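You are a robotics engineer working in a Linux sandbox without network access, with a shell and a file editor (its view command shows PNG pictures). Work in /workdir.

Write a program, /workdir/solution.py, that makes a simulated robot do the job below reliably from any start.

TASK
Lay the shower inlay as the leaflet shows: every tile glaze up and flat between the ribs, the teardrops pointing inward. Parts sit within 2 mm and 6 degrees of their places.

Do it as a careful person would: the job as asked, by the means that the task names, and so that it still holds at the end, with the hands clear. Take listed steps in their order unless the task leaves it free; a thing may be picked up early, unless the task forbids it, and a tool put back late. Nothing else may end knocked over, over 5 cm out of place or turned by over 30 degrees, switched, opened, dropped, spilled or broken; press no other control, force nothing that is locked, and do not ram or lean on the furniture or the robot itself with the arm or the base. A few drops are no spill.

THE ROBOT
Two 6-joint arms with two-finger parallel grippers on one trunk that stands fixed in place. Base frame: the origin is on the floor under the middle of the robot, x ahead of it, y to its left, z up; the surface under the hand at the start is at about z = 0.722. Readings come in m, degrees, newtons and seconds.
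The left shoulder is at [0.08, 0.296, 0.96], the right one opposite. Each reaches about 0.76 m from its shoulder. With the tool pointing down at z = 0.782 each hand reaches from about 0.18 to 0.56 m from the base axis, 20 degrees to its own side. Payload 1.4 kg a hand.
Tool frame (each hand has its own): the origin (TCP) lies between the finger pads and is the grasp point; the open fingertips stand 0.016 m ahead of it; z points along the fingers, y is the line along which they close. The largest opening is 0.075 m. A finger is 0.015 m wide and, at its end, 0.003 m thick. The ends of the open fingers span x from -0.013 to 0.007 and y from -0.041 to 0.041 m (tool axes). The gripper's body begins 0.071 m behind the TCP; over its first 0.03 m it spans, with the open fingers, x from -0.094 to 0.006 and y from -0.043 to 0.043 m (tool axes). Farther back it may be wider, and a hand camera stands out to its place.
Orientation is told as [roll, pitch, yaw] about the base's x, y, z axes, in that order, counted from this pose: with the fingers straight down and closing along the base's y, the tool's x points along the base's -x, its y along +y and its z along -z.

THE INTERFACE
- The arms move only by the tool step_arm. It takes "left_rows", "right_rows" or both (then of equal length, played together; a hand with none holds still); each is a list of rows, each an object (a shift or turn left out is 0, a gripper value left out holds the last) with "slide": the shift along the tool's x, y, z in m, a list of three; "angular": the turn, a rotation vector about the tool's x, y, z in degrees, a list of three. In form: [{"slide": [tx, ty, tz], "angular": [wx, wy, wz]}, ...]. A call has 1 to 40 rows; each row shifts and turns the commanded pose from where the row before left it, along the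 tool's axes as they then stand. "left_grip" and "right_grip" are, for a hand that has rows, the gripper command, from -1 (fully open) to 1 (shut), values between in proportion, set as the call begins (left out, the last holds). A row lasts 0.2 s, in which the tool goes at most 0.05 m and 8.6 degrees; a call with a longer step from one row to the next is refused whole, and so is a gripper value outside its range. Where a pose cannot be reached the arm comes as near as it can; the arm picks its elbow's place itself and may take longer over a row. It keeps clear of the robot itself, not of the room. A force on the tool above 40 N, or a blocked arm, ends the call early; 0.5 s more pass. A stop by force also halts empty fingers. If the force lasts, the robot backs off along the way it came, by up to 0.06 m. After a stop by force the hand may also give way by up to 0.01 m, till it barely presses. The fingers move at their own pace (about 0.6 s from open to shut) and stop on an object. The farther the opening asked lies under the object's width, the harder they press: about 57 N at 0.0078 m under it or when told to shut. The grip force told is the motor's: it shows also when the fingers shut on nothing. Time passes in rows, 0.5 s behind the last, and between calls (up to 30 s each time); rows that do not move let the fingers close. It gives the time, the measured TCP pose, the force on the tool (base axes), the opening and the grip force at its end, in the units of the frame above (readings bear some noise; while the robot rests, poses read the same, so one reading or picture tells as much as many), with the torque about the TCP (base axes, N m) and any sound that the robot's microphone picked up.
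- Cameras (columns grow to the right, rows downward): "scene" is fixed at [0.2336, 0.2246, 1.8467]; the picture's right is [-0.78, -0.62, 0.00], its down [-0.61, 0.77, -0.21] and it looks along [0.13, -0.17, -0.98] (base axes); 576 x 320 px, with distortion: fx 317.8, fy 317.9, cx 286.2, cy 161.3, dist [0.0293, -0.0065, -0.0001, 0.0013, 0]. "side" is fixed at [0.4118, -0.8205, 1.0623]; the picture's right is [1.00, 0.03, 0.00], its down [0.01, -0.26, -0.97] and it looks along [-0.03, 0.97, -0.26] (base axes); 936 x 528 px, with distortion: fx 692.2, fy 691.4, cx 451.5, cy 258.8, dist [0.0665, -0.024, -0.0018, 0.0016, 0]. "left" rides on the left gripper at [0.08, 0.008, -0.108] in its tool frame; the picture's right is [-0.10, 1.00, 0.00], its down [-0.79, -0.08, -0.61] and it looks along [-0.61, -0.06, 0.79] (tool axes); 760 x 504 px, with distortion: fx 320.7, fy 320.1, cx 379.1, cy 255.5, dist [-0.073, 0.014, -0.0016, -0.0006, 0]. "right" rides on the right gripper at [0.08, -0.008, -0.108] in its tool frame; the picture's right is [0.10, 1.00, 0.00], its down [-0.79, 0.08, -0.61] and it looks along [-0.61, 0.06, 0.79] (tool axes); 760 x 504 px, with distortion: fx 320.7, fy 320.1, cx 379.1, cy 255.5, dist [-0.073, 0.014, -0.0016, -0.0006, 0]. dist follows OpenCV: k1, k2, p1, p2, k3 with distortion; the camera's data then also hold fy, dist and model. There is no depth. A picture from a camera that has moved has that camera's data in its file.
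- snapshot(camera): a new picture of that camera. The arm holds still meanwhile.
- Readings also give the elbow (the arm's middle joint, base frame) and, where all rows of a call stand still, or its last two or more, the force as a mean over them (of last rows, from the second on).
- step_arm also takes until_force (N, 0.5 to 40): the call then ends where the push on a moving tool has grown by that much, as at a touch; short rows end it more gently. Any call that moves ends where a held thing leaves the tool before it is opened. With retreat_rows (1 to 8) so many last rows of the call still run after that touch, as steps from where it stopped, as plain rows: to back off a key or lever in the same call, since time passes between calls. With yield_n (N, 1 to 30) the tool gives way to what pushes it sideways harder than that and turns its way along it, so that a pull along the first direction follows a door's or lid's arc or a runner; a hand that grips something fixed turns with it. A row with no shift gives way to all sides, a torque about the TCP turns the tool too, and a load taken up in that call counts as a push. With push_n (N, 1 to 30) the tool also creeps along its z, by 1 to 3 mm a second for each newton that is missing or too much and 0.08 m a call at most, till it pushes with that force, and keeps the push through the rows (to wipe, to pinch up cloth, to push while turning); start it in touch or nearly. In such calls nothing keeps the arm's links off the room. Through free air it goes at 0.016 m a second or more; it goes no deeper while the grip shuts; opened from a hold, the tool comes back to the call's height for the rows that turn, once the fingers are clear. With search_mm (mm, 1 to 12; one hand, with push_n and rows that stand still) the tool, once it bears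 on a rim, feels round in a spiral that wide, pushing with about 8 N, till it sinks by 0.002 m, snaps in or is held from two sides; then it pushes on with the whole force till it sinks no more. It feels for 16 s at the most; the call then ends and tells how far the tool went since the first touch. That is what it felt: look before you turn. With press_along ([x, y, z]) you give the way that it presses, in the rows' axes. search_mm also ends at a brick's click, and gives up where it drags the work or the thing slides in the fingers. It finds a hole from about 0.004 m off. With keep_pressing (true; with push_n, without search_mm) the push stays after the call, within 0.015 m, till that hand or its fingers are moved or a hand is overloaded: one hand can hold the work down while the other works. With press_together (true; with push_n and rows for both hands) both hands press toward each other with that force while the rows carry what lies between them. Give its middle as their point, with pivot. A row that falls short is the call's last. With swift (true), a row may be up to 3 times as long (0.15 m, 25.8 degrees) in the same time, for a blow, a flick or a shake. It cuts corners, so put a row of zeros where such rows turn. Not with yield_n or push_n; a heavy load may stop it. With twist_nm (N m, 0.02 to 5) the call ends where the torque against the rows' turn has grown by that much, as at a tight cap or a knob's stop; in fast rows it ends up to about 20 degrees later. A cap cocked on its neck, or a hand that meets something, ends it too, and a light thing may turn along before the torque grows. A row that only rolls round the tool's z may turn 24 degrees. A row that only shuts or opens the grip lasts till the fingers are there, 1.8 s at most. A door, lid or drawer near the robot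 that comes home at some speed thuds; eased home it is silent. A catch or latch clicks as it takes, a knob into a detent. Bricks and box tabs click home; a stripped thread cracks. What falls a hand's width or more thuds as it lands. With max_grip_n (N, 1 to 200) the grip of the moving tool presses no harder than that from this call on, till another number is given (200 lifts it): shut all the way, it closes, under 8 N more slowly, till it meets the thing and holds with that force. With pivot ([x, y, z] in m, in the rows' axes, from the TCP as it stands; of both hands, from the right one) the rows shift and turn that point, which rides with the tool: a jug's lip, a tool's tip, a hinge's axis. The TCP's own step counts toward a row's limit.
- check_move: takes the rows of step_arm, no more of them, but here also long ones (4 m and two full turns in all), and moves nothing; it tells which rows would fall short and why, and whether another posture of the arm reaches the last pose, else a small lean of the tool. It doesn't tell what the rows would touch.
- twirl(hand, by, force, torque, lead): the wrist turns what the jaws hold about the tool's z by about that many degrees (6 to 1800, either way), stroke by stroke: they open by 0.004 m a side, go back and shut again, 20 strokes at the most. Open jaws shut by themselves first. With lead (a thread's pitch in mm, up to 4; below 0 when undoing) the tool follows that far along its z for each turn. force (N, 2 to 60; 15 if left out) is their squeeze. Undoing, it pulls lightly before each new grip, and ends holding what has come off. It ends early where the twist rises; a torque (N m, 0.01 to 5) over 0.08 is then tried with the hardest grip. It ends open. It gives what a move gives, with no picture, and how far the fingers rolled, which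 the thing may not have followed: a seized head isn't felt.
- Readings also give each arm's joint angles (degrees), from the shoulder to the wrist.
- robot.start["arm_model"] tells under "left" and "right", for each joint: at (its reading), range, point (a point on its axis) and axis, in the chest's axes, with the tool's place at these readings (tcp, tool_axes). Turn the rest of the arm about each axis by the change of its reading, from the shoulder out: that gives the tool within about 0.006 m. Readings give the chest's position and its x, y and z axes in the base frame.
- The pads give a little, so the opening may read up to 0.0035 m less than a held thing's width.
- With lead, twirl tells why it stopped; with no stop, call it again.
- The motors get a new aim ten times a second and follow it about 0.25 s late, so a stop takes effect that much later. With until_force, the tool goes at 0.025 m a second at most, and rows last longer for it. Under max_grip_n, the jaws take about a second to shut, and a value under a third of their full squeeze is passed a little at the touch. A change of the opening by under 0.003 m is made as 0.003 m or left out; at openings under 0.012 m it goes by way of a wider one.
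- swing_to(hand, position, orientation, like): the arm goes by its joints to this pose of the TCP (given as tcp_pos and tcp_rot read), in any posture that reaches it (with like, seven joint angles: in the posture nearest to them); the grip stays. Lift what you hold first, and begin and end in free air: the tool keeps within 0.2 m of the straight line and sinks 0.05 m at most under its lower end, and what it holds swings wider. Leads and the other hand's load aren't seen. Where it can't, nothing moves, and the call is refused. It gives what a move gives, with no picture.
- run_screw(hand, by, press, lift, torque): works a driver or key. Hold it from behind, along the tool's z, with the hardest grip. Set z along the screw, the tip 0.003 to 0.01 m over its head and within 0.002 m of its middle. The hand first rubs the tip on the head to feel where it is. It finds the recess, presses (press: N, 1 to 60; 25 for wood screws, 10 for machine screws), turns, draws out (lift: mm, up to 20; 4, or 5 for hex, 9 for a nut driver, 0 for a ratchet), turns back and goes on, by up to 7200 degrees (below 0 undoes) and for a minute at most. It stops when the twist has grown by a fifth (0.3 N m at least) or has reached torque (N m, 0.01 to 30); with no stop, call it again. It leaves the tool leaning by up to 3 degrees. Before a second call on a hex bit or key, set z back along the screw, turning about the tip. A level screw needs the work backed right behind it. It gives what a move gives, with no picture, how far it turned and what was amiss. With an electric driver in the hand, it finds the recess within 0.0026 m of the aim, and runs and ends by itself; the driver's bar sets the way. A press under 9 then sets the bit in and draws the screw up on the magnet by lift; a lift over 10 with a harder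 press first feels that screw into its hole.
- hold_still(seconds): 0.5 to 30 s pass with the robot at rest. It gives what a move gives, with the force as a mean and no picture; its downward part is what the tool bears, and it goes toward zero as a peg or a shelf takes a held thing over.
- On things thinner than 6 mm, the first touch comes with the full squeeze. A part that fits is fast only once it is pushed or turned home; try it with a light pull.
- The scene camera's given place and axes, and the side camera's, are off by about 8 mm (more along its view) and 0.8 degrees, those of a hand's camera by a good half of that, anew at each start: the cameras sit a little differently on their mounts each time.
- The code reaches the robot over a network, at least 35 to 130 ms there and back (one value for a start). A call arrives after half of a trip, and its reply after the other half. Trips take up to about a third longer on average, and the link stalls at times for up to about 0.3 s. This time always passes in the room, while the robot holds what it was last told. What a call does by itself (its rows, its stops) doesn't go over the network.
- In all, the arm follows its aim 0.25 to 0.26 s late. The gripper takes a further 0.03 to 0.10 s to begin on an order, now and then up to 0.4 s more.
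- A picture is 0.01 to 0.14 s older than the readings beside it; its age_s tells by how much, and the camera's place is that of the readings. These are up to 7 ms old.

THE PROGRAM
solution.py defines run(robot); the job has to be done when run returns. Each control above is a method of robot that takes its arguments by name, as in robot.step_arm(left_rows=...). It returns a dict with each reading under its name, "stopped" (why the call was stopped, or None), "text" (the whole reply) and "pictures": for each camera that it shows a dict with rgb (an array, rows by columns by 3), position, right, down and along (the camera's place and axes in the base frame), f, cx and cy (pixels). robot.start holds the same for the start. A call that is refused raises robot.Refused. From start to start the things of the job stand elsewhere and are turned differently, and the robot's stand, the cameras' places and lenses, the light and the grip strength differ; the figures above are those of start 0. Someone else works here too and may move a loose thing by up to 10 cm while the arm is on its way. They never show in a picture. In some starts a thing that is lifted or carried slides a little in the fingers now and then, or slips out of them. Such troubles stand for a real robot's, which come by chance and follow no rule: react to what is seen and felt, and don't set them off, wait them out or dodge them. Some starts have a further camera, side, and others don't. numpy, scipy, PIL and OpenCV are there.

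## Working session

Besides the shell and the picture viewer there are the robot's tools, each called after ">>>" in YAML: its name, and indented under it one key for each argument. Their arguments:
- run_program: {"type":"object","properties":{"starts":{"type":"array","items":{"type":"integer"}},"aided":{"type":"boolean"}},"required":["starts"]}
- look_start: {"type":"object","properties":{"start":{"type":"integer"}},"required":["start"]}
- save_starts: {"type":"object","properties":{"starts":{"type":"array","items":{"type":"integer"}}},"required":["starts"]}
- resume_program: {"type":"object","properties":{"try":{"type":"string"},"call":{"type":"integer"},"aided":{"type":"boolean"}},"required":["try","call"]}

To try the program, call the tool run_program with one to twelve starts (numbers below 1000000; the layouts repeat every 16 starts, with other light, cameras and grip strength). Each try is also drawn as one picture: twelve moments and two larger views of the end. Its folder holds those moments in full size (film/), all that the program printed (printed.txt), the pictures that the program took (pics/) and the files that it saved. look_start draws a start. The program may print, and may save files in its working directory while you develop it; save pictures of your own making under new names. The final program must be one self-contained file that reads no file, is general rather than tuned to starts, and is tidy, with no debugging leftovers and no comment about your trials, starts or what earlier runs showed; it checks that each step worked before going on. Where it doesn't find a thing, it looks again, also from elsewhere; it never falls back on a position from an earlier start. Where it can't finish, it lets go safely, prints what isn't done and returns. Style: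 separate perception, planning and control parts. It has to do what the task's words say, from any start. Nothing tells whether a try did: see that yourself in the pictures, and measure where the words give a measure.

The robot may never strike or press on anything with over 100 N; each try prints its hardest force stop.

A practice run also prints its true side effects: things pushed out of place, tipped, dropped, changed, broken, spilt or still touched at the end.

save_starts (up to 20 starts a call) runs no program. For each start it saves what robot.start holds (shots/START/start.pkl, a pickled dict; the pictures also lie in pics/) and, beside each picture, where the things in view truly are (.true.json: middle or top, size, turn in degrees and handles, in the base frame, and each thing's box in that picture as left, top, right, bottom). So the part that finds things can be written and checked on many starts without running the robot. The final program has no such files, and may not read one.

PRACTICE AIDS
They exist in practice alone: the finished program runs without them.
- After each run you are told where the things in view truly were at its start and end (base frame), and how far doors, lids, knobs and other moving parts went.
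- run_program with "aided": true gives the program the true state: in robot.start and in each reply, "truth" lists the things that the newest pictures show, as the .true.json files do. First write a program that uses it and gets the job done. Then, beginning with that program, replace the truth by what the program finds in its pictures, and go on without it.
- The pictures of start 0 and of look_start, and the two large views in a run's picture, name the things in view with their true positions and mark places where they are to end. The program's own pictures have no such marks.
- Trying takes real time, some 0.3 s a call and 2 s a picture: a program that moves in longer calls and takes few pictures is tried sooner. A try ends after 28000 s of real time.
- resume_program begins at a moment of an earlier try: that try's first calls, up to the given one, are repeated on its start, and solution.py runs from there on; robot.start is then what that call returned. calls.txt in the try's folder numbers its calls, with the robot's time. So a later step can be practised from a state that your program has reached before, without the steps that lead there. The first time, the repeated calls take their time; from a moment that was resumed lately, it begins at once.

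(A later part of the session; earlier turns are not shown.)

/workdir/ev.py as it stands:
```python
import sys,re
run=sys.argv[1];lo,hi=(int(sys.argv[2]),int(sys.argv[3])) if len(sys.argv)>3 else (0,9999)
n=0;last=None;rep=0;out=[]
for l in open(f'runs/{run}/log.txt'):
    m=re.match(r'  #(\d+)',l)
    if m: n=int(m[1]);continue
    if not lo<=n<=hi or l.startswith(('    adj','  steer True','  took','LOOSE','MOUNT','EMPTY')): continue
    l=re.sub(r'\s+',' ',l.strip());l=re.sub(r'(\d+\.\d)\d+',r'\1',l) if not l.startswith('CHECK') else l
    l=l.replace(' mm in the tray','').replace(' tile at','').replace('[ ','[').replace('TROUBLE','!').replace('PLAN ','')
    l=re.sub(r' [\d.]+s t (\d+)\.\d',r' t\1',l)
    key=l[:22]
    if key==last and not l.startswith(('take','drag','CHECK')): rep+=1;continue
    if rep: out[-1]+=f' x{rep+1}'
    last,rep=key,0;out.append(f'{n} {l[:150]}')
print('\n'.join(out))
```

```bash
cd /workdir && cat src/60_paths.py src/70_hand.py
```

```text
# ======================================================================================
# Planning: ways and viewpoints
# ======================================================================================

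def polar(hand, where):
    """A pose as heading, distance and height of the fingertips, and yaw, lean and roll."""
    out = where[:2, 3] - hand.arm.base[:2]
    heading = np.arctan2(out[1], out[0])
    yaw, lean, roll = angles_of(where)
    return np.array([heading, norm(out), where[2, 3], wrap(yaw - heading), lean, roll])


def from_polar(hand, values):
    heading, distance, height, yaw, lean, roll = np.moveaxis(np.asarray(values), -1, 0)
    x, y = hand.arm.base[:2]
    position = np.stack([x + distance * np.cos(heading), y + distance * np.sin(heading), height], -1)
    return pose(attitude(heading + yaw, lean, roll), position)


def route(hand, start, end, pace):
    """Poses to ask for on a way round the shoulder, drawn in where the arm would not reach."""
    first, last = polar(hand, start), polar(hand, end)
    part = np.linspace(0, 1, 41)[:, None]
    path = hand.calibration.to_read(from_polar(hand, first + part * (last - first)))
    room = trunk_clearance(path)
    path[:, 0, 3] += np.maximum(np.minimum(np.interp(part[:, 0], (0, 1), room[[0, -1]]), 0.02) - room, 0)
    margins = np.clip(hand.arm.margin(path[[0, -1]]), 0, 6 * DEG)
    bulge = 25 * DEG * np.sin(np.pi * part) * min(norm((end - start)[:2, 3]) / 0.2, 1)
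    bend = np.minimum(np.interp(part, (0, 1), hand.arm.joints(path[[0, -1]])[:, 2]) + bulge, 45 * DEG)
    path = hand.arm.nearest(path, np.interp(part, (0, 1), margins), bend)
    steps = np.array([twist_between(*pair) for pair in zip(path, path[1:])])
    swing = np.abs(np.diff(hand.arm.joints(path)[:, :4], axis=0)).max(1)
    rows = np.max([norm(steps[:, 3:]) / pace, norm(steps[:, :3]) / (7.5 * DEG), swing / (5 * DEG)], axis=0)
    length = np.r_[0, np.cumsum(rows)]
    count = int(1.5 * length[-1]) + 2
    time = np.arange(1, count + 1) / count
    index = np.interp(time * time * (3 - 2 * time) * length[-1], length, np.arange(41))
    whole = np.minimum(index.astype(int), 39)
    return [displace(path[k], steps[k] * (i - k)) for i, k in zip(index, whole)]


def viewpoint(hand, point, distance, yaw, lean, farthest):
    """A pose within reach, near this yaw and lean, that shows the point clear of the fingers."""
    options = np.array(list(itertools.product(
        np.arange(-180, 180, 15), np.arange(-20, 51, 10), np.arange(-30, 31, 10)))) * DEG
    turns = attitude(yaw + options[:, 0], *options[:, 1:].T)
    gaze = np.array([np.sin(15 * DEG), 0, -np.cos(15 * DEG)])
    hands = pose(turns, point - turns @ (hand.mount[:3, 3] + distance * gaze))
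    hands[:, 0, 3] -= np.maximum(jut(hands) - farthest, 0)
    sights = unit(point - (hands @ hand.mount)[:, :3, 3])
    slant, astray = (np.arccos(np.minimum((sights * way).sum(1), 1)) for way in ((0, 0, -1), turns @ gaze))
    readings = hand.calibration.to_read(hands)
    cost = slant + astray + 0.25 * np.abs(options[:, 0]) + 0.8 * np.abs(options[:, 1] - lean)
    cost += 30 * np.maximum(8 * DEG - hand.arm.margin(readings), 0)
    cost += 100 * np.maximum(TABLE + 0.05 - hands[:, 2, 3], 0)
    cost += 100 * np.maximum(0.015 - trunk_clearance(readings), 0)
    return hands[cost.argmin()]


def trunk_clearance(readings):
    """How far the balls round the gripper and its camera stay from the beam that bears the arms."""
    balls = np.array([[-79, 0, 137, 26], [28, 0, 78, 70], [83, 34, 77, 34], [83, -34, 77, 34]]) * MM
    centres = balls[:, :3] @ readings[..., :3, :3].swapaxes(-1, -2) + readings[..., None, :3, 3]
    beyond = np.abs(centres) - BEAM
    return (norm(np.maximum(beyond, 0)) + np.minimum(beyond.max(-1), 0) - balls[:, 3]).min(-1)


def hand_points(opening):
    """Points on the outside of the fingers, and on the lower corners of the body and camera."""
    finger = np.array([[-1.3, 2.7, 0], [0, 0, 0], [6.5, 3, 2.5], [13, 0, 5], [13, 3.5, 5],
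                       [-1.3, 4.4, 10], [8, 4.4, 10], [17.5, 4.4, 10], [17.5, 0, 10],
                       [-1.3, 6, 20], [12, 6, 20], [26.5, 6, 20], [-1.3, 7.6, 29],
                       [34.5, 7.6, 29], [49.5, 14, 46], [-1.5, 23, 66], [50, 23, 66],
                       [0, 46, 76], [25, 46, 76], [50, 46, 76]]) * MM + [0, opening / 2, 0]
    body = np.array([[-1, 43, 85], [50, 43, 85], [99, 43, 85], [99, 0, 85],
                     [-92, 25, 108], [-92, 0, 108]]) * MM
    half = np.r_[finger, body]
    return np.r_[half, half * [1, -1, 1]]


def clearance(hands, points, obstacles):
    """The least distance, roughly, from these points of each hand to the table or an obstacle."""
    points = points @ hands[..., :3, :3].swapaxes(-1, -2) + hands[..., None, :3, 3]
    least = points[..., 2] - TABLE + MM
    low = least < 0.06
    near, gaps = points[low], least[low]
    first, last = near[:, :2].min(0, initial=9) - 0.01, near[:, :2].max(0, initial=-9) + 0.01
    for outline, top in obstacles:
        if (outline.max(0) > first).all() and (outline.min(0) < last).all():
            gaps = np.minimum(gaps, np.maximum(-depth_inside(outline, near[:, :2]), near[:, 2] - top))
    least[low] = gaps
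    return least.min(-1)


def jut(hands):
    """How far ahead the gripper comes, measured along the slope of the leaflet behind the tiles."""
    parts = np.array([[0, 0, 0], [99, 43, 85], [99, -43, 85], [0, 43, 85], [0, -43, 85], [-92, 0, 108]]) * MM
    points = parts @ hands[..., :3, :3].swapaxes(-1, -2) + hands[..., None, :3, 3]
    return (points[..., 0] - 0.55 * (points[..., 2] - TABLE)).max(-1)


# ======================================================================================
# Control: one hand
# ======================================================================================

class Hand:
    """Moves a hand to true poses, works its fingers and takes its pictures."""

    SHORT = ("out of reach", "would meet")

    def __init__(self, robot, side):
        self.robot, self.side = robot, side
        self.sign = 1 if side == "left" else -1
        self.arm = Arm(robot.start, side)
        self.wait()
        self.aim = self.reading()
        self.calibration = Calibration(self.arm, self.aim)
        self.mount = self.nominal_mount = invert(self.aim) @ camera_pose(self._picture())
        self.load = self.grip = None
        self.parked = self.grip_seen = False
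        self.free_lag = 0.0

    def _read(self, name):
        return self.reply[f"{self.side}_{name}"]

    def reading(self):
        turn = Rotation.from_euler("xyz", self._read("tcp_rot"), degrees=True).as_matrix()
        return pose(turn @ HAND_IN_TOOL[:3, :3], self._read("tcp_pos")) @ HAND_IN_TOOL

    def opening(self):
        return self._read("gripper_width")

    def holds(self, tile):
        return abs(self.opening() - tile.width + MM) < 3.8 * MM

    def where(self):
        return self.calibration.true(self.calibration.reading)

    def lag(self):
        """The way from the commanded position to where the hand has stayed."""
        return (self.calibration.reading - self.aim)[:3, 3]

    def rests(self, depth=3 * MM):
        return self.lag()[2] > self.free_lag + depth

    def blocked(self):
        return bool(self.reply.get("stopped")) or self.rests(6 * MM) or norm(self.lag()[:2]) > 10 * MM

    def margin(self, hands):
        return self.arm.margin(self.calibration.to_read(hands))

    def _play(self, aims, **options):
        """Run the commanded pose through these poses; False if the call ended early."""
        for first in range(0, len(aims), 40):
            chain = np.array([self.aim, *aims[first:first + 40]]) @ invert(HAND_IN_TOOL)
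            rows = [{"slide": step[:3, 3].tolist(),
                     "angular": Rotation.from_matrix(step[:3, :3]).as_rotvec(degrees=True).tolist()}
                    for step in invert(chain[:-1]) @ chain[1:]]
            try:
                self.reply = self.robot.step_arm(**{self.side + "_rows": rows}, **options)
            except self.robot.Refused as refusal:
                raise Trouble(f"a move was refused: {refusal}") from refusal
            self.calibration.moved(self.reading())
            if self.reply["stopped"] or any(words in self.reply["text"] for words in self.SHORT):
                self.aim = self.reading()
                return False
            self.aim = chain[-1] @ HAND_IN_TOOL
        return True

    def move(self, *waypoints, pace=0.035, **options):
        """Go through true poses, at most pace metres a row."""
        legs = zip((self.where(), *waypoints), waypoints)
        path = [aim for leg in legs for aim in route(self, *leg, pace)]
        lag = twist_between(self.calibration.reading, self.aim)
        fade = np.minimum(np.arange(1, len(path) + 1) / 2, 1)
        aims = [displace(aim, lag * (1 - part)) for aim, part in zip(path, fade)]
        stretched = self.arm.joints(aims[-1])[2] < 30 * DEG
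        arrived = self._play(aims + aims[-1:] * (6 if stretched else 1), **options)
        self.parked, self.free_lag = False, self.lag()[2]
        return arrived

    def adjust(self, twist, rest=0, **options):
        """Add a small twist to the commanded pose, which keeps what the joints lag behind it."""
        rows = int(max(norm(twist[3:]) / (4 * MM), norm(twist[:3]) / (2 * DEG))) + 1
        aims = [self.arm.nearest(displace(self.aim, twist * (k + 1) / rows)) for k in range(rows)]
        return self._play(aims + aims[-1:] * rest, **options)

    def glide(self, way):
        """Shift the hand slowly, keeping whatever it presses with."""
        start, end = self.calibration.to_read(np.array([self.where(), shift(*way) @ self.where()]))
        return self.adjust(twist_between(start, end), rest=2)

    def push(self, way):
        """Glide this way without weighing on anything, till the hand lags as it does against a stop."""
        if self.rests(1.5 * MM):
            self.glide([0, 0, self.lag()[2] - self.free_lag + MM])
        self.glide(way)
        for _ in range(3):
            if self.lag() @ unit(way) > -3 * MM:
                self.glide(2.5 * MM * unit(way))

    def set_opening(self, opening, **options):
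        grip = float(np.clip(1 - 2 * opening / WIDEST, -1, 1))
        return self._play([self.aim], **{self.side + "_grip": grip}, **options)

    def wait(self):
        self.reply = self.robot.hold_still(seconds=1.5)

    def clock(self):
        return self.reply["t"]

    def _picture(self):
        return self.robot.snapshot(camera=self.side)["pictures"][self.side]

    def view(self):
        picture = self._picture()
        self.calibration.moved(camera_pose(picture) @ invert(self.nominal_mount))
        return View(picture, self.where(), self.calibration.uncertainty(), self.mount, self.opening())
```

```bash
cd /workdir && cat src/45_world.py src/42_strays.py
```

```text
# ======================================================================================
# Perception: what is known of the table
# ======================================================================================

class Slot:
    """A place in the tray, the kind of tile that the leaflet puts there, and the tile that it has.

    Its state is "empty", "unsure" (not looked at since the tile was touched), "perched" (the
    tile rests on a rib) or "seated".
    """

    def __init__(self, kind, u, v, turn=0.0):
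        self.kind, self.local = kind, flat(u, v, 0, turn)
        self.tile, self.state = None, "empty"
        self.nudges = self.failures = 0

    def may_nudge(self):
        return SHAPES[self.kind] != "strip" and self.nudges < 4

    def __str__(self):
        return "{} tile at ({:.0f}, {:.0f}) mm in the tray".format(self.kind, *self.local[:2, 3] / MM)


def leaflet_steps():
    signs = list(itertools.product((1, -1), repeat=2))
    return [
        [Slot("green", s * CHANNEL, 0, 90 * DEG) for s in (1, -1)],
        [Slot("red", 0, s * PITCH / 2) for s in (1, -1)],
        [Slot("white", 0, s * 1.5 * PITCH) for s in (1, -1)]
        + [Slot("white", s * PITCH, t * PITCH / 2) for s, t in signs],
        [Slot("blue", s * PITCH, t * 1.5 * PITCH, np.arctan2(-t, -s)) for s, t in signs],
        [Slot("black", s * PITCH / 2, t * PITCH, 45 * DEG) for s, t in signs]
        + [Slot("yellow", s * PITCH / 2, 0, 45 * DEG) for s in (1, -1)],
    ]


def share_in_view(view, tile):
    points = side_points(tile.shape, 8)[1::2].reshape(-1, 2)
    points = np.r_[points, points * 0.5]
    return face_tints(view, tile, points)[1].mean()


def sight_range(view, points):
    """The camera's distance from points, counted longer for a slanting sight."""
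    sight = view.camera()[:3, 3] - points
    return norm(sight) ** 2 / np.maximum(sight[..., 2], 0.01)


def levelled(where, height=TABLE):
    return flat(*where[:2, 3], height, angles_of(where)[0])


def surprise(forecast, covariance, found):
    change = twist_between(forecast, found)
    return change @ np.linalg.solve(covariance, change)


def overlap(one, other):
    return gap_between(one.footprint(), other.footprint()) < -3 * MM


def agree(bodies):
    """Whether a fair part of these bodies' edges was found in the picture."""
    found = sum(body.score * body.seen for body in bodies)
    return found > max(12, 0.4 * sum(body.seen for body in bodies))


class World:
    """The tray, its slots and the loose tiles, kept up to date from the hands' pictures."""

    LAID = spread(0.2, 0.5, 0.45, 0.15)
    LOOSE = spread(0.15, 2, 3, 0.15)
    ASTRAY = spread(1, 2, 2, 0.6)
    HELD = np.array([0.2 * DEG, 0.4 * DEG, 0.3 * DEG, 2 * MM, 0.3 * MM, 0.4 * MM])
    SLID = HELD * [2, 5, 1, 1.5, 1, 3]
    FRESH_STRIP = HELD * [1, 1, 1, 1, 1, 5]
    CELLS = np.array([(x, y, TABLE) for x in np.arange(0.2, 0.8, 0.04) for y in np.arange(-0.6, 0.61, 0.04)])
    MOVED = 160

    def __init__(self):
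        self.tray, self.tray_lost = None, False
        self.loose, self.mirages, self.handled = [], [], set()
        self.steps = leaflet_steps()
        self.slots = [slot for step in self.steps for slot in step]
        self.doubt = np.zeros(len(self.CELLS))

    def having(self, state):
        return [slot for slot in self.slots if slot.state == state]

    def missing(self):
        """The kinds of which fewer tiles are known than slots are left."""
        wanted = Counter(slot.kind for slot in self.having("empty"))
        return set(wanted - Counter(tile.kind for tile in self.loose))

    def stray(self):
        """The topmost of the wanted tiles that lie on the tray or on something else, or None."""
        kinds = [slot.kind for slot in self.having("empty")]
        strays = [tile for tile in self.loose if tile.kind in kinds and not tile.on_table()]
        return max(strays, key=Tile.top, default=None)

    def farthest(self):
        """The table is free of other things up to this far ahead."""
        return 0.56 if self.tray is None else self.tray.pose[0, 3] + 0.22

    def expect(self, slot):
        """Note that a tile should now sit in this slot."""
        slot.tile, slot.state = Tile(slot.kind, self.place_of(slot)), "unsure"

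    def judge(self, slot, seating):
        """Note what the pictures have shown of a slot; a tile that has been nudged is doubted less."""
        perched, turn = seating.perched(0.02 - 0.05 * slot.nudges), seating.wrong_turn()
        tile = perched or seating.seated[0]
        if seating.is_there() and not turn and (not perched or slot.may_nudge()):
            slot.tile, slot.state = tile, "perched" if perched else "seated"
            return
        slot.tile, slot.state = None, "empty"
        slot.failures += 1
        if seating.is_there():
            self.loose.append(tile.twin(tile.pose @ flat(0, 0, 0, turn)))
        else:
            self.suspect(tile.middle(), 0.05, 5)

    def _add_stray(self, tile):
        """A tile that has only just missed a slot of its kind belongs to that slot; any other is loose."""
        for slot in self.having("empty"):
            twin = tile.twin(turned_like(tile.pose, self.place_of(slot), tile.symmetry))
            offset = invert(self.place_of(slot)) @ twin.pose
            miss = norm(offset[:2, 3]) + abs(angles_of(offset)[0]) * tile.length / 2
            reach, state = (8 * MM, "perched") if slot.may_nudge() else (1.5 * MM, "unsure")
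            if slot.kind == tile.kind and miss < reach and not tile.fallen:
                slot.tile, slot.state = twin, state
                return
        self.loose.append(tile)

    def suspect(self, point, radius, weight=1.0):
        """Note that a tile may lie near this point."""
        self.doubt += weight * np.exp(-0.5 * (norm((self.CELLS - point)[:, :2]) / radius) ** 2)

    def least_known(self):
        """The point round which a missing tile most likely lies; asking again gives another."""
        nearness = np.exp(-0.5 * (norm(self.CELLS[:, None] - self.CELLS) / 0.07) ** 2)
        self.doubt *= np.abs(self.CELLS[:, 0] - self.tray.pose[0, 3] - 0.05) < 0.21
        best = (nearness @ self.doubt).argmax()
        self.doubt *= 1 - 0.5 * nearness[best]
        return self.CELLS[best]

    def place_of(self, slot):
        return self.tray.pose @ slot.local

    def laid(self):
        return [slot.tile for slot in self.slots if slot.tile]

    def bodies(self):
        return [self.tray] + self.laid() + self.loose

    def find_tray(self, hand):
        """Find the tray wherever it lies; its first sighting sets the frame for both hands.

        The ribs repeat, so a pose's merit is the count of edge points found less those missed.
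        """
        view = hand.view()
        start, covariance = view.hand, view.covariance

        def attempt(guess, reaches):
            tray = self.tray or Body(TRAY_MODEL, levelled(guess, FLOOR))
            view.hand = tray.pose @ invert(turned_like(guess, tray.pose, 2)) @ start
            view.covariance, marks = covariance, [tray] + [tile.twin() for tile in self.laid()]
            fit(view, marks, reaches=reaches)
            merit = sum(mark.seen * (2 * mark.score - 1) for mark in marks)
            return merit, start @ invert(view.hand) @ tray.pose

        def best(guesses, reaches):
            return max((attempt(guess, reaches) for guess in guesses), key=lambda result: result[0])

        _, seen = best(guess_trays(view) + ([self.tray.pose] if self.tray else []), (12, 10, 8, 6, 4, 2.5))
        lattice = itertools.product((-PITCH, 0, PITCH), repeat=2)
        merit, seen = best([seen @ shift(u, v) for u, v in lattice], (3, 2))
        if merit < 480:
            return False
        if self.tray is None:
            self.tray = Body(TRAY_MODEL, levelled(seen, FLOOR))
            self.suspect(seen[:3, 3], 0.3)
        elif surprise(start, covariance, self.tray.pose @ invert(seen) @ start) > self.MOVED:
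            self._move_tray(seen)
        attempt(seen, (3, 2))
        hand.calibration.learn(view)
        return True

    def _move_tray(self, seen):
        change = levelled(seen, FLOOR) @ invert(self.tray.pose)
        for body in [self.tray] + self.laid():
            body.pose = change @ body.pose

    def look(self, hand, search=False):
        """Take a picture, and fit the hand, its load and the loose tiles to it."""
        view = hand.view()
        twins = self._locate(view, hand, (7, 5, 3, 2))
        if not view.sure or view.surprise > self.MOVED / 4:
            hand.wait()
            view = hand.view()
            twins = self._locate(view, hand, (7, 5, 3, 2))
        if not view.sure:
            twins = self._locate(view, hand, (16, 12, 9, 6, 4, 2.5))
        moved = view.on_tray and view.surprise > self.MOVED
        if moved:
            self._move_tray(hand.where() @ invert(view.hand) @ self.tray.pose)
            self._locate(view, hand, (7, 5, 3, 2))
        if view.sure:
            hand.calibration.learn(view)
        self.tray_lost = not view.on_tray and view.bodies[0].seen > 300
        if moved or self.tray_lost:
            raise Trouble("the tray is not where it was")
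        if hand.load:
            self._follow_load(view, hand)
        for tile, twin in twins.items():
            tile.score = twin.score * view.sure * (twin.seen >= 8)
            if tile.score > 0.7 and sight_range(view, tile.middle()) < max(tile.range, 0.3):
                tile.pose = levelled(twin.pose) if tile.on_table() else twin.pose
                tile.range = sight_range(view, tile.middle())
        if search:
            self._take_in(view, twins)
        return view

    def _locate(self, view, hand, reaches):
        """Fit the hand to the known things; gives the loose tiles in view with their fitted twins."""
        view.hand, view.covariance = forecast, covariance = hand.where(), hand.calibration.uncertainty()
        marks = [Body(TRAY_MODEL, self.tray.pose)]
        marks += [slot.tile.twin(spread=self.LAID if slot.state == "seated" else self.ASTRAY)
                  for slot in self.slots if slot.tile and share_in_view(view, slot.tile) > 0]
        twins = {tile: tile.twin(spread=self.LOOSE if tile.on_table() else self.ASTRAY)
                 for tile in self.loose if share_in_view(view, tile) > 0.2}
        view.bodies = bodies = marks + list(twins.values())
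        if hand.load:
            hand.load.pose = view.hand @ hand.grip
        fit(view, bodies + [hand.load] * bool(hand.load), reaches=reaches)
        view.sure = agree(bodies)
        view.on_tray = view.sure and agree(marks)
        if not view.sure:
            view.hand, view.covariance = forecast, covariance
        view.surprise = surprise(forecast, covariance, view.hand)
        return twins

    def _follow_load(self, view, hand):
        """Measure how a tile sits in the fingers: at the first look, and again if it has slid.

        The farther it would have slid, the more plainly the picture has to show that.
        """
        best, merit = hand.load, hand.load.score + 0.12 if hand.grip_seen else -1
        best.pose = known = view.hand @ hand.grip
        held = self.FRESH_STRIP if best.shape == "strip" and not hand.grip_seen else self.HELD
        for slide, deviation in [(0, held)] + [(slide * MM, self.SLID) for slide in (0, 4, -4, 9, -9)]:
            if merit > 0.87:
                break
            twin = self._fit_load(view, best.twin(view.hand @ shift(slide) @ hand.grip, deviation))
            jump = norm((twin.pose - known)[:3, 3]) / MM * hand.grip_seen
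            score = twin.score - 0.05 * max(jump - 3.5, 0)
            if twin.seen >= 8 and score > merit:
                best, merit = twin, score + 0.12 * (deviation is held)
        slide = slide_to_end(view, best) if best.shape == "strip" else None
        if slide and abs(slide) > 2 * MM:
            twin = self._fit_load(view, best.twin(best.pose @ shift(slide), held))
            best = twin if twin.score > best.score + 0.03 else best
        hand.load.pose, hand.load.score = best.pose, best.score
        hand.grip, hand.grip_seen = invert(view.hand) @ best.pose, True

    def _fit_load(self, view, tile):
        tile.in_hand = True
        fit(view, [tile], self.bodies(), reaches=(5, 4, 3, 2, 2, 2), hold_camera=True)
        return tile

    def _take_in(self, view, twins):
        """Drop the tiles that have left their places, and add or renew those that the view shows."""
        shows = [view.is_free(view.pixels_of(self.CELLS + [x, y, 0])) for x, y in circle(0.03, 4)]
        quality = np.clip((0.62 - sight_range(view, self.CELLS)) / 0.25, 0, 1)
        self.doubt *= 1 - 0.85 * np.all(shows, axis=0) * quality
        for tile, twin in twins.items():
            covered = tile.on_table() and (self.missing() & self.handled or self._under_stray(tile))
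            if (tile.score < 0.45 and share_in_view(view, tile) > 0.7
                    and sight_range(view, tile.middle()) < 0.5 and not covered):
                self.lose(tile)
                view.bodies.remove(twin)
        for new in find_tiles(view, self.tray):
            new.pose = levelled(new.pose)
            new.range = sight_range(view, new.middle()) / max(share_in_view(view, new), 0.1)
            rivals = [tile for tile in self.loose if overlap(tile, new)]
            nearer = all(new.range < 1.2 * tile.range and tile.on_table() for tile in rivals)
            if nearer and self._real(view, new):
                self.loose = [tile for tile in self.loose if tile not in rivals] + [new]
                view.bodies = [body for body in view.bodies if body not in map(twins.get, rivals)] + [new]
        for kind in self.missing() & self.handled if view.sure else ():
            places = [self.place_of(slot) for slot in self.having("empty") if slot.kind == kind]
            stray = find_stray(view, kind, places)
            if stray and self._real(view, stray):
                self._add_stray(stray)

    def _under_stray(self, tile):
        return any(overlap(tile, other) for other in self.loose if not other.on_table())

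    def _real(self, view, tile):
        """Whether a find is not a laid tile, the tape on the table's edge or a spot found empty before."""
        top = apply(invert(view.camera()) @ tile.pose, [(0, 0, tile.height)])
        behind = first_hits(solids_of(self.laid(), view.camera()), top[:, :2] / top[:, 2:])[1] < top[:, 2]
        on_edge = tile.shape == "strip" and tile.footprint()[:, 0].max() < self.tray.pose[0, 3] - 0.12
        mirage = any(norm(tile.middle() - point) < 8 * MM for point in self.mirages)
        return not (behind[0] or on_edge or mirage)

    def lose(self, tile):
        self.loose = [other for other in self.loose if other is not tile]
        self.suspect(tile.middle(), 0.07, 2)

    def nearest(self, tile, within):
        """The loose tile of the same kind that now lies where this one was, or None."""
        alike = [(norm(other.middle() - tile.middle()), k) for k, other in enumerate(self.loose)
                 if other.kind == tile.kind]
        return self.loose[min(alike)[1]] if alike and min(alike)[0] < within else None

    def obstacles(self, but=None):
        """Outlines and top heights of what stands on the table."""
        parts = [(TRAY_OUTLINE, RIDGE)] + [(outline, RIM) for outline in BARS + TRIANGLES]
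        return ([(carry_outline(self.tray.pose, outline), FLOOR + height) for outline, height in parts]
                + [(tile.footprint(), tile.top()) for tile in self.loose + self.laid() if tile is not but])


# ======================================================================================
# Perception: tiles that lie on other things
# ======================================================================================

def surface(bodies, points):
    """The height of the uppermost thing at each point of the table."""
    far = 100.0
    above = pose(np.diag([1.0, -1, -1]), (0, 0, far))
    depth = first_hits(solids_of(bodies, above), points[:, :2] * [1, -1] / (far - TABLE))[1]
    return np.maximum(far - depth, TABLE)


def lay_on(tile, bodies):
    """The pose in which a tile, let down where it is, comes to rest on these bodies."""
    underside = np.r_[face_grid(tile.shape, 0.9 * MM)[0], side_points(tile.shape, 50).reshape(-1, 2)]
    centre, along = tile.pose[:2, 3], tile.pose[:3, 0]
    where = flat(*centre, TABLE, np.arctan2(along[1], along[0]))
    for _ in range(2):
        points = carry_outline(where, underside)
        points = np.c_[points - centre, surface(bodies, points)]
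        planes = ConvexHull(np.r_[points, [[0, 0, 0]]]).equations
        planes = planes[planes[:, 2] > 0.5]
        heights = -planes[:, 3] / planes[:, 2]
        up = planes[heights.argmin(), :3]
        side = unit(np.cross(up, along))
        where = pose(np.c_[np.cross(side, up), side, up], (*centre, heights.min()))
    return where


def misfits(view, guesses, bodies):
    """How badly each guess at a tile, and last no tile at all, explains the colours round its edge.

    Each guess splits the picture by what should show where; the right one leaves the parts most
    even. The figures are zero if the tile is out of view.
    """
    first, camera = guesses[0], view.camera()
    spots, inside = face_grid(first.shape, (0.5 if first.shape == "dot" else 0.7) * MM, 5 * MM)
    spots = spots[inside < 5 * MM]
    points = apply(first.pose, np.c_[spots, np.full(len(spots), first.height)])
    tint, shows = view.tints_at(points)
    if shows.mean() < 0.25:
        return np.zeros(len(guesses) + 1)
    tint, rays = tint[shows], apply(invert(camera), points[shows])
    rays, solids = rays[:, :2] / rays[:, 2:], solids_of(bodies, camera)
    hit, depth = first_hits(solids, rays)
    behind, splits = materials_of(solids, hit), []
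    for guess in guesses:
        own = solids_of([guess], camera)
        hit, near = first_hits(own, rays)
        splits.append(np.where(near < depth, np.where(hit == 1, -1, materials_of(own, hit)), behind))

    def unevenness(part):
        scatter = (np.abs(part - np.median(part, axis=0)).sum(0) + 1) / (len(part) + 5)
        return len(part) * np.log(scatter + [0.02, 0.02, 0.05]).sum()

    return np.array([sum(unevenness(tint[split == label]) for label in np.unique(split))
                     for split in splits + [behind]]) / len(spots)


class Seating:
    """Gathers from pictures whether a tile sits in its place, has just missed it or is not there."""

    def __init__(self, kind, place, bodies):
        outline = tile_outline(SHAPES[kind])
        lever = norm(outline - np.roll(outline, 1, axis=0)).max() / 2

        def near(miss, shifts):
            changes = [shift(*way) for way in circle(miss, shifts)]
            changes += [flat(0, 0, 0, s * miss / lever) for s in (-1, 1)]
            return [Tile(kind, place @ change) for change in changes]

        self.place = place
        self.seated = [Tile(kind, place)] + near(0.5 * MM, 4)
        self.missed = [tile.twin(lay_on(tile, self._round(bodies)))
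                       for tile in near(2.2 * MM, 8) + near(4.5 * MM, 8)]
        self.misfits, self.scores, self.turns, self.headings = 0.0, [], [], []

    def _round(self, bodies):
        return [body for body in bodies if norm((body.pose - self.place)[:2, 3]) > 8 * MM]

    def _nearest_miss(self):
        return self.missed[self.misfits[len(self.seated):-1].argmin()]

    def weigh(self, view):
        bodies = self._round(view.bodies)
        self.misfits += misfits(view, self.seated + self.missed, bodies) * view.on_tray
        tile = self.seated[0] if self.lead() > -0.12 else self._nearest_miss()
        tile = tile.twin(spread=spread(0.5, 6, 0.6, 0.4))
        fit(view, [tile], bodies, reaches=(4, 3, 2.5, 2), hold_camera=True)
        if view.on_tray and tile.seen >= 12:
            self.scores.append(tile.score)
            self.turns.append(angles_of(invert(self.place) @ tile.pose)[0])
            self.headings.append(drop_heading(view, tile) if tile.kind == "blue" else None)

    def lead(self):
        """By how much a seated tile explains the pictures better than one that missed."""
        return self.misfits[len(self.seated):-1].min() - self.misfits[:len(self.seated)].min()

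    def perched(self, least):
        """The tile as it rests on a rib, or None if it is square in its pocket with this lead."""
        turn = np.median(self.turns or [0.0])
        if self.lead() > -0.2 and abs(turn) > 3.7 * DEG:
            return self.seated[0].twin(self.place @ flat(0, 0, 2 * MM, turn))
        return self._nearest_miss() if self.lead() < least else None

    def is_there(self):
        return max(self.scores, default=0) > 0.5 and self.misfits[-1] > self.misfits[:-1].min() + 0.2

    def is_plain(self):
        return self.is_there() and not self.perched(0.15) and not self.wrong_turn()

    def wrong_turn(self):
        """By how much a teardrop points astray."""
        return Counter(turn for turn in self.headings + [0.0] if turn is not None).most_common(1)[0][0]


def unexpected(view, top, wanted):
    """For each cell: how much better its colour suits a material than what should be there."""
    camera, palette = view.camera(), tints(np.array(list(COLOURS.values())))
    palette -= palette[MATERIALS.index("wood")]
    cells = np.argwhere(top.valid)
    rays = apply(invert(camera), np.c_[top.point(cells), np.full(len(cells), top.height)])
    solids, tint = solids_of(view.bodies, camera), top.tints[top.valid]
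    known = materials_of(solids, first_hits(solids, rays[:, :2] / rays[:, 2:])[0])
    for material in np.flatnonzero(np.bincount(known) > 400):
        palette[material] = np.median(tint[known == material], axis=0)
    distances = norm((tint[:, None] - palette) * [1, 1, 0.4])
    lead = distances[np.arange(len(known)), known] - distances[:, MATERIALS.index(wanted)]
    evidence = np.zeros(top.valid.shape, np.float32)
    evidence[top.valid] = np.clip(lead / 0.12, -1, 1)
    return evidence


def guess_strays(view, top, kind, fallen):
    """Rough poses, on the top view's plane, of patches that have a tile's size and colour."""
    shape = SHAPES[kind]
    evidence = bareness(top.tints) * top.valid if fallen else unexpected(view, top, kind)
    reach = int(SIZES[shape][0] / 2 / top.step) + 6
    cells = np.mgrid[-reach:reach + 1, -reach:reach + 1].transpose(1, 2, 0) * top.step
    yaws, merits = np.arange(60 if shape == "strip" else 1) * 3 * DEG, []
    for yaw in yaws:
        inside = depth_inside(tile_outline(shape), cells @ attitude(yaw)[:2, :2])
        face, ring = inside > 0, (inside < -3 * MM) & (inside > -9 * MM)
        merits.append(cv2.filter2D(evidence, -1, face / face.sum(), borderType=0)
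                      - cv2.filter2D(np.maximum(evidence, 0), -1, ring / ring.sum(), borderType=0) / 2)
    merit, best = np.max(merits, axis=0), np.argmax(merits, axis=0)
    return [flat(*top.point(cell), top.height, yaws[best[tuple(cell)]])
            for cell in peaks(merit, 0.12, 15)[:6]]


def settle(view, tile):
    """Let a tile down on the things under it while its top keeps its place in the picture."""
    eye, top = view.camera()[:3, 3], apply(tile.pose, (0, 0, tile.height))
    for _ in range(2):
        tile.pose = lay_on(tile, view.bodies)
        now = apply(tile.pose, (0, 0, tile.height))
        tile.pose = shift(*(eye + (top - eye) * (eye - now)[2] / (eye - top)[2] - now)) @ tile.pose


def fit_stray(view, tile):
    """Fit a tile that lies on other things, from a rough pose."""
    for reaches, deviation in (((7, 5, 4, 3), spread(2, 5, 4, 0.5)), ((4, 3, 2, 2), spread(2, 3, 2, 0.7))):
        settle(view, tile)
        tile.spread = deviation * ([0.1, 0.1, 1, 1, 1, 0.2] if tile.on_table() else 1)
        if tile.shape == "strip":
            tile.pose = tile.pose @ shift(slide_to_end(view, tile) or 0.0)
        else:
            tile.pose = tile.pose @ flat(0, 0, 0, outline_yaw(view, tile))
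        fit(view, [tile], view.bodies, reaches=reaches, hold_camera=True)
    return tile


def fit_near(view, kind, place):
    """Fit a tile that sits in a place or has just missed it."""
    seating = Seating(kind, place, view.bodies)
    seating.weigh(view)
    tile = (seating.perched(0) or seating.seated[0]).twin(spread=spread(1, 1, 1, 0.5))
    fit(view, [tile], view.bodies, hold_camera=True)
    return tile


def shows_well(view, tile):
    """Whether a tile is near, and enough of it is in view to tell where it lies."""
    share = share_in_view(view, tile)
    enough = share > 0.7
    if tile.shape == "strip" and not (tile.fallen and enough):
        enough = share > 0.4 and slide_to_end(view, tile) is not None
    return enough and sight_range(view, tile.middle()) < 0.5


def find_stray(view, kind, places):
    """A tile of this kind that lies on other things, on its side or tilted in a place, or None."""
    top, strip = TopView(view, FLOOR + 16 * MM, 2 * MM, radius=0.3), SHAPES[kind] == "strip"
    tiles, found = [fit_near(view, kind, place) for place in places if strip], []
    for fallen in (False, True)[:1 + strip]:
        for where, turn in itertools.product(guess_strays(view, top, kind, fallen), (0, np.pi)[:1 + fallen]):
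            tile = Tile(kind, where, fallen=fallen)
            tile.pose = where @ flat(0, 0, -tile.height, turn)
            tiles.append(fit_stray(view, tile))
    for tile in tiles:
        gain = np.diff(misfits(view, [tile], view.bodies))[0]
        heading = drop_heading(view, tile) if kind == "blue" else 0.0
        if (tile.score > (0.78 if strip else 0.72) and gain > 0.15 and shows_well(view, tile)
                and heading is not None and (glaze_kind(view, tile) == kind) != tile.fallen):
            tile.pose = tile.pose @ flat(0, 0, 0, heading)
            found.append((gain + tile.score, tile))
    return max(found, key=lambda pair: pair[0], default=(0, None))[1]
```

```bash
cd /workdir && cat > st_lean.py <<'E'
import re,glob,collections
S=collections.defaultdict(lambda:[0,0,0])
for f in sorted(glob.glob('runs/02[4-9]_*/log.txt')):
    cur=None
    for l in open(f):
        if l.startswith('PLAN'):
            cur=None
            m=re.match(r'PLAN take (\w+) \w+ [\d.]+ \[.*?\] \[.*?\] grasp \[(.*?)\] \[.*?\] [\d.]+ (\w+)',l)
            if m and m[3]!='None':
                shape={'green':'strip','black':'dot','yellow':'dot'}.get(m[1],'oct')
                cur=[(shape,round(float(m[2].split()[1]))),False];S[cur[0]][0]+=1
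        elif cur and 'did not come to its place' in l and not cur[1]:
            cur[1]=True;S[cur[0]][1]+=1
        elif cur and l.startswith('CHECK') and 'seated' not in l:
            S[cur[0]][2]+=1;cur=None
for k in sorted(S): print(k,S[k])
E
python st_lean.py
```

```text
('dot', -15) [22, 0, 0]
('dot', -10) [53, 0, 0]
('dot', -5) [10, 0, 0]
('dot', 0) [8, 0, 0]
('dot', 5) [1, 0, 0]
('dot', 10) [6, 0, 0]
('dot', 15) [6, 0, 0]
('dot', 20) [14, 1, 2]
('dot', 25) [13, 0, 0]
('dot', 30) [9, 1, 2]
('dot', 35) [1, 1, 1]
('dot', 40) [3, 1, 0]
('oct', -15) [36, 0, 0]
('oct', -10) [67, 1, 0]
('oct', -5) [76, 2, 0]
('oct', 0) [12, 0, 0]
('oct', 5) [21, 1, 0]
('oct', 10) [5, 0, 0]
('oct', 15) [17, 1, 0]
('oct', 20) [23, 1, 1]
('oct', 25) [19, 1, 0]
('oct', 30) [14, 1, 0]
('oct', 35) [4, 0, 0]
('oct', 40) [3, 0, 0]
('strip', -10) [1, 0, 0]
('strip', -5) [27, 0, 0]
('strip', 0) [18, 0, 0]
('strip', 5) [14, 1, 0]
('strip', 10) [10, 2, 0]
('strip', 15) [11, 2, 0]
('strip', 20) [8, 2, 0]
('strip', 25) [1, 0, 0]
('strip', 35) [3, 3, 1]
```

```bash
cd /workdir && for s in 62 63 64 65 70 77 85 91 94 102 109; do echo "== $s"; python ev.py 029_start$s | grep -v ' take \|seated\|TRAY' | cut -c1-130; done
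```

```text
== 62
8 ! the tile is not where it was
25 drag green left 10.0 [663.4 18.1 722. ] [85.6 -0. 0. ] spot [100.1 -12.4 17.3] att [88.5 -0. -30. ] way [-40. 69.2] None t181
33 drag green left 9.8 [657.9 32.2 722. ] [89.8 -0. 0. ] spot [99.3 -12.3 17.3] att [-105.4 -0. 30. ] way [-30. 51.9] None t250
140 steer False z 6.5 err [1.1 0.0 1.7] [-0.1 -0.1 -0.1]
140 ! the tile did not come to its place
238 CHECK black (28, -57) 15 NOT FILLED 236 3 perched -0.11/0.53 -0.30/1.13 -0.30/1.33 [0.62 1. 0.99] [-0.22 -0.03 0.88] [-2.2 -0.
238 drag black right 0.7 [524.7 -16.6 736.5] [45.4 -11.7 0. ] spot [-4.1 0. 10. ] att [31.3 20. 0. ] way [2.8 2.9] black (28, -57)
245 CHECK black (28, -57) 15 NOT FILLED 243 3 perched -0.15/0.78 -0.25/1.37 -0.35/1.76 [0.71 0.76 0.88] [-0.76 0.3 -0.11] [-2.2 -0
245 drag black right 0.7 [524.7 -16.6 736.5] [45.4 -11.7 0. ] spot [-4.1 0. 10. ] att [31.3 20. 0. ] way [2.8 2.9] black (28, -57)
278 INSPECT []
278 END cpu 101 looks 279
== 63
10 drag green right 10.5 [661.0 -57.0 722. ] [98.3 -0. 0. ] spot [-55.2 -12.4 17.3] att [-87.9 -0. 30. ] way [-51.9 -30. ] None t1
30 drag green left 10.7 [713.9 308.8 722. ] [66.5 -0. 0. ] spot [55.9 -11.9 17.7] att [94.6 -0. -40. ] way [-80. 0.] None t113
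48 steer False z 2.7 err [-2.5 -1.8 5.3] [-0.0 -0.4 0.0]
48 ! the tile did not come to its place
54 steer False z 4.5 err [-4.0 -0.5 0.1] [0.1 -1.6 0.3]
54 ! the tile did not come to its place
63 steer False z 2.7 err [-0.3 -1.9 6.3] [0.0 -0.8 0.0]
63 ! the tile did not come to its place
77 steer False z 4.5 err [3.7 0.3 -0.7 ] [0.2 1.1 -0.3]
77 ! the tile did not come to its place
123 steer False z 6.8 err [-0. -1.2 -1.2 ] [-0.1 -0.3 -0.2]
123 ! the tile did not come to its place
196 drag blue left 6.4 [701. 106.3 722. ] [-147.9 -0. 0. ] spot [4.7 -9.9 11.7] att [-106.5 -0. 40. ] way [-51.9 30. ] None t696
202 drag blue left 6.1 [695.1 109.4 722. ] [-148.3 -0. 0. ] spot [-2.3 -11.7 11.3] att [89.0 -10. -30. ] way [-45. 77.9] None t780
255 drag black right 6.2 [701.7 -278.1 722. ] [25.7 -0. 0. ] spot [5.0 -3.0 11.3] att [-103.0 -0. 30. ] way [-70. 0.] None t1016
260 drag black right 6.1 [697.3 -279.7 722. ] [24.8 -0. 0. ] spot [5.1 -2.9 11.3] att [-103.1 -0. 30. ] way [-70. 0.] None t1042
282 steer False z 8.0 err [-0.2 0.9 0.0] [-0.0 0.4 0.1]
282 ! the tile did not come to its place
296 CHECK black (28, 57) 14 NOT FILLED 294 3 perched -0.21/0.72 -0.56/1.49 -0.99/2.38 [0.4 0.87 0.7 ] [2.12 2.88 1.42] [4.5 0. 5. 
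296 drag black left 0.6 [536.7 108.1 739.4 ] [41.0 28.3 0. ] spot [2.7 -1.7 11.5] att [-7.0 10. -15. ] way [-4.5 -3.9] black (28, 
305 CHECK black (28, 57) 14 NOT FILLED 303 3 perched -0.33/0.63 -0.48/1.85 -0.64/2.56 [0.3 0.69 0.59] [2.35 -0.56 -1.31] [2.2 0. 2
305 drag black left 0.7 [535.0 106.6 736.4] [41.0 11.3 0. ] spot [2.4 -1.7 11.0] att [-6.9 10. -15. ] way [-3.1 -2.7 ] black (28, 
312 INSPECT [14]
313 END cpu 107 looks 314
== 64
214 INSPECT [14, 16]
218 END cpu 52 looks 219
== 65
28 drag green left 10.8 [683.7 247.4 722. ] [-88.8 -0. 0. ] spot [-54.9 12.4 17.3] att [90.2 -0. -30. ] way [-30. 0.] None t119
43 steer False z 2.7 err [-0.8 -1.2 4.5 ] [0.1 -0.2 -0.2 ]
43 ! the tile did not come to its place
208 INSPECT []
208 END cpu 67 looks 209
== 70
39 drag green right 14.9 [721.0 -146.9 722. ] [-98.1 -0. 0. ] spot [53.7 12.0 17.3] att [113.3 -10. -30. ] way [-60.6 -35. ] None 
52 steer False z 4.5 err [5. 1.4 -0.4] [0.0 2.9 0.4]
52 ! the tile did not come to its place
58 steer False z 5.0 err [4.6 2.3 -0.6] [0.4 1.6 0.6]
58 ! the tile did not come to its place
64 steer False z 5.0 err [4.5 1.8 -1.2 ] [0.3 1.4 0.4]
64 ! the tile did not come to its place
266 INSPECT []
266 END cpu 96 looks 267
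== 77
13 drag green right 11.5 [731.0 -27.9 722. ] [95.9 -0. 0. ] spot [-55.0 -11.6 18.2] att [-87.3 -0. 55. ] way [-77.9 -45. ] None t1
41 drag green left 12.0 [654.6 159.9 722. ] [-94.2 -0. 0. ] spot [-54.8 12.4 17.3] att [81.9 -0. -30. ] way [-45. 77.9] None t139
234 INSPECT []
234 END cpu 79 looks 235
== 85
18 drag green right 7.9 [743.7 -310.4 722. ] [-99.5 -0. 0. ] spot [0.2 12.1 17.7] att [-105.9 -10. 40. ] way [-90. 0.] None t89
36 steer False z 1.7 err [-0.6 -0.6 5.3 ] [0.2 -0.2 0.2]
36 ! the tile did not come to its place
97 steer False z 7.2 err [0.7 -1.5 0.8] [-0.0 0.2 -0.2 ]
97 ! the tile did not come to its place
125 steer False z 6.0 err [0.3 -1.0 -0.5 ] [0.0 -0.0 0.2]
125 ! the tile did not come to its place
246 INSPECT []
246 END cpu 58 looks 247
== 91
153 steer False z 9.0 err [-0.3 1.4 0.8] [-0.3 -0.6 0.5]
153 ! the tile did not come to its place
240 INSPECT []
240 END cpu 66 looks 241
== 94
4 ! the tray is not where it was
12 ! the tile is not where it was
29 drag green left 10.0 [662.7 17.2 722. ] [85.5 -0. 0. ] spot [54.4 -12.0 17.7] att [-110.3 -0. 40. ] way [-35. 60.6] None t236
48 !! play left stopped in row 13 (left hand): the held thing left the tool; the commanded pose is now the measured one [] [431.9 
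48 ! the left hand did not get there
112 !! play right stopped in row 6 (right hand): the held thing left the tool; the commanded pose is now the measured one [] [588.
112 ! the right hand did not get there
216 INSPECT []
216 END cpu 79 looks 217
== 102
24 drag green right 14.8 [719.1 -149.2 722. ] [-98.0 -0. 0. ] spot [53.7 12.1 17.3] att [113.1 -10. -30. ] way [-60.6 -35. ] None 
38 steer False z 4.5 err [4.1 -1.1 1.5] [0.4 1.8 0.4]
38 ! the tile did not come to its place
48 steer False z 4.5 err [1.4 -1.3 3.6] [-0.0 0.3 0.6]
48 ! the tile did not come to its place
250 INSPECT []
250 END cpu 76 looks 251
== 109
12 drag green right 11.5 [730.0 -28.4 722. ] [95.8 -0. 0. ] spot [-54.6 -11.6 18.2] att [107.6 -0. -55. ] way [-77.9 -45. ] None t
33 drag green left 11.8 [653.9 160.4 722. ] [85.7 -0. 0. ] spot [54.8 -12.4 17.3] att [-97.9 -0. 30. ] way [-45. 77.9] None t124
47 steer False z 2.7 err [-0.0 3.5 6.0] [0.4 0.1 0.3]
47 ! the tile did not come to its place
60 steer False z 5.5 err [2.2 3.2 1.1] [-0.3 0.7 1.1]
60 ! the tile did not come to its place
71 steer False z 5.0 err [3.2 1.9 2.2] [-0.3 0.8 0.1]
71 ! the tile did not come to its place
289 INSPECT [14]
292 END cpu 98 looks 293
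```

```bash
cd /workdir && cat dev_common.py build.py
```

```text
import pickle,time,traceback
LOG=[]
np.set_printoptions(suppress=True,linewidth=200,precision=2)
U=np.r_[[57.3]*3,[1e3]*3]
OUT=[]
def P(*a):
    if not OUT: OUT.append(open('log.txt','w'))
    print(*a,file=OUT[0],flush=True)
def ang(T): return angles_of(T)/DEG
def rec(t): return (t.kind,t.pose,t.score,t.fallen)
_look=World.look
def look(self,hand,search=False):
    w0=hand.where();loose0=[rec(t) for t in self.loose];g0=hand.grip;t0=hand.reply['t'];dropped=set(self.handled)
    v=_look(self,hand,search)
    n=len(LOG)
    LOG.append(dict(side=hand.side,rgb=cv2.imencode('.jpg',v.rgb,[cv2.IMWRITE_JPEG_QUALITY,97,cv2.IMWRITE_JPEG_SAMPLING_FACTOR,cv2.IMWRITE_JPEG_SAMPLING_FACTOR_444])[1],hand=v.hand,start=w0,cov=v.covariance,mount=v.mount,opening=v.opening,tray=self.tray.pose,f=v.focal[0],fy=v.focal[1],cx=v.centre[0],cy=v.centre[1],dist=v.distortion,
       loose=[rec(t) for t in self.loose],loose0=loose0,filled=[s.state=='seated' for s in self.slots],perched=[(i,s.tile.pose) for i,s in enumerate(self.slots) if s.state=='perched'],grip0=g0,load=hand.load and rec(hand.load),extra=[],dropped=dropped,reading=hand.calibration.reading))
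    s=f'  #{n} {hand.side[0]} sure{int(v.sure)}{int(v.on_tray)} s{v.surprise:.0f}{" WAITED" if hand.reply["t"]!=t0 else ""} d{twist_between(w0,v.hand)*U} z{(v.hand[2,3]-TABLE)/MM:.1f} e{hand.arm.joints(hand.calibration.reading)[2]/DEG:.0f}'
    if hand.load:
        g=invert(v.hand)@hand.load.pose;s+=f' load {hand.load.score:.2f}/{hand.load.seen} g{g[:3,3]/MM}{ang(g)} w{hand.opening()/MM:.1f}'
    if search: s+=f' loose {len(self.loose)} missing {self.missing() or ""}'
    P(s);return v
World.look=look
_play=Hand._play
def play(self,aims,**o):
    ok=_play(self,aims,**o)
    if not ok: P('  !! play',self.side,self.reply['stopped'],[l[:200] for l in self.reply['text'].split('\n') if 'row' in l and not l.startswith('stopped')][:1],self.reading()[:3,3]/MM,np.array(self._read('force')))
    return ok
Hand._play=play
_adj=Hand.adjust
def adj(self,tw,*a,**k):
    ok=_adj(self,tw,*a,**k);P('    adjust',tw*U,'lag',twist_between(self.aim,self.reading())[3:]/MM,'F',np.array(self._read('force')));return ok
Hand.adjust=adj
def save(robot): pickle.dump(dict(log=LOG,truth=robot.start.get('truth')),open('log.pkl','wb'))
_choose=Planner.choose
def choose(self,slots):
    t0=time.process_time();p=_choose(self,slots);dt=time.process_time()-t0
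    if not np.isfinite(p.cost): P('NO PLAN',[str(s) for s in slots],[(t.kind,t.pose[:2,3]) for t in self.world.loose if t.kind in [s.kind for s in slots]],f'{dt:.1f}s')
    elif isinstance(p,Drag): P('PLAN drag',p.tile.kind+'!'*p.tile.fallen,p.hand.side,f'{p.cost:.2f}',p.tile.pose[:3,3]/MM,ang(p.tile.pose),'spot',apply(invert(p.tile.pose),p.contact[:3,3])/MM,'att',ang(p.contact),'way',p.way/MM,p.slot,f'{dt:.1f}s t',p.hand.reply['t'])
    else: P('PLAN take',p.tile.kind+'!'*p.tile.fallen,p.hand.side,f'{p.cost:.2f}',p.tile.pose[:3,3]/MM,ang(p.tile.pose),'grasp',ang(p.grasp),(p.grasp[:3,3]/MM).round(1),round(p.opening/MM,1),p.slot or p.goal[:2,3]/MM,f'{dt:.1f}s t',p.hand.reply['t'])
    return p
Planner.choose=choose
def _init(self,*a):
    Exception.__init__(self,*a);P('TROUBLE',*a)
Trouble.__init__=_init
_steer=Worker.steer
def steer(self,hand,stage,*a):
    ok=_steer(self,hand,stage,*a);e=invert(stage.pose@stage.point)@hand.load.pose@stage.point
    P('  steer',ok,'z',round(((stage.pose@stage.point)[2,3]-FLOOR)/MM,1),'err',e[:3,3]/MM,ang(e));return ok
Worker.steer=steer
_take=Worker.take
def take(self,plan):
    _take(self,plan);h=plan.hand;P('  took',round(h.opening()/MM,1),h._read('finger_force'),'grip',h.grip[:3,3]/MM,ang(h.grip))
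Worker.take=take
_weigh=Seating.weigh
def weigh(self,view):
    _weigh(self,view);self.txt=getattr(self,'txt','')+f' {self.lead():+.2f}/{self.misfits[-1]-self.misfits[:-1].min():.2f}'
Seating.weigh=weigh
_judge=World.judge
def judge(self,slot,S):
    _judge(self,slot,S);k=S.txt.count('/');r=invert(S.place)@(S.perched(99)).pose
    P('CHECK',slot,self.slots.index(slot),'filled' if slot.state=='seated' else 'NOT FILLED',len(LOG)-k,k,slot.state,S.txt,np.array(S.scores),np.array(S.turns)/DEG,*([] if slot.state=='seated' else [r[:3,3]/MM,ang(r)]))
World.judge=judge
_as=World._add_stray
def add_stray(self,t):
    _as(self,t);r=invert(self.tray.pose)@t.pose;P('STRAY',t.kind+'!'*t.fallen,r[:3,3]/MM,ang(r),f'{t.score:.2f}','loose' if t in self.loose else 'perched',len(LOG))
World._add_stray=add_stray
_insp=Job.inspect
def inspect(self):
    _insp(self);P('INSPECT',[self.world.slots.index(s) for s in self.world.having('unsure')])
Job.inspect=inspect
_fm=find_mount
def find_mount(v):
    r=_fm(v);P('MOUNT',round(r[1],2));return r
_search=Job.search
def search(self,looks):
    _search(self,looks)
    if looks>20: report(self.world)
Job.search=search
def report(W):
    for t in W.loose: P('LOOSE',t.kind,*(t.pose[:2,3]).round(4),round(ang(t.pose)[0],1),round(t.range,2))
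    P('TRAY',*W.tray.pose[:2,3].round(4),round(ang(W.tray.pose)[0],2),'missing',W.missing(),'looks',len(LOG))
_run=run
_finish=Job.finish
def finish(self):
    _finish(self);P('EMPTY',[str(s)+s.state for s in self.world.slots if s.state!='seated'],'t',max(h.clock() for h in self.hands))
Job.finish=finish
Job.SECONDS=2600
def run(robot):
    try: _run(robot)
    except Exception: P(traceback.format_exc())
    P('END cpu',round(time.process_time()),'looks',len(LOG))
    save(robot)
_mt=World._move_tray
def mt(self,seen):
    d=invert(self.tray.pose)@seen;P('TRAYMOVE',d[:3,3]/MM,ang(d));_mt(self,seen)
World._move_tray=mt
import glob,sys
parts=sorted(glob.glob('/workdir/src/[0-9]*.py'))
code=''.join(open(p).read() for p in parts).rstrip()+'\n'
open('/workdir/core.py','w').write(code)
for extra in sys.argv[1:]:
    if extra!='final': code+='\n\n'+open(extra).read()
if len(sys.argv)>1: open('/workdir/solution.py','w').write(code)
if len(sys.argv)>1:
    import runpy
    print('run' in runpy.run_path('/workdir/solution.py'),len(code.split('\n')),'lines')
```

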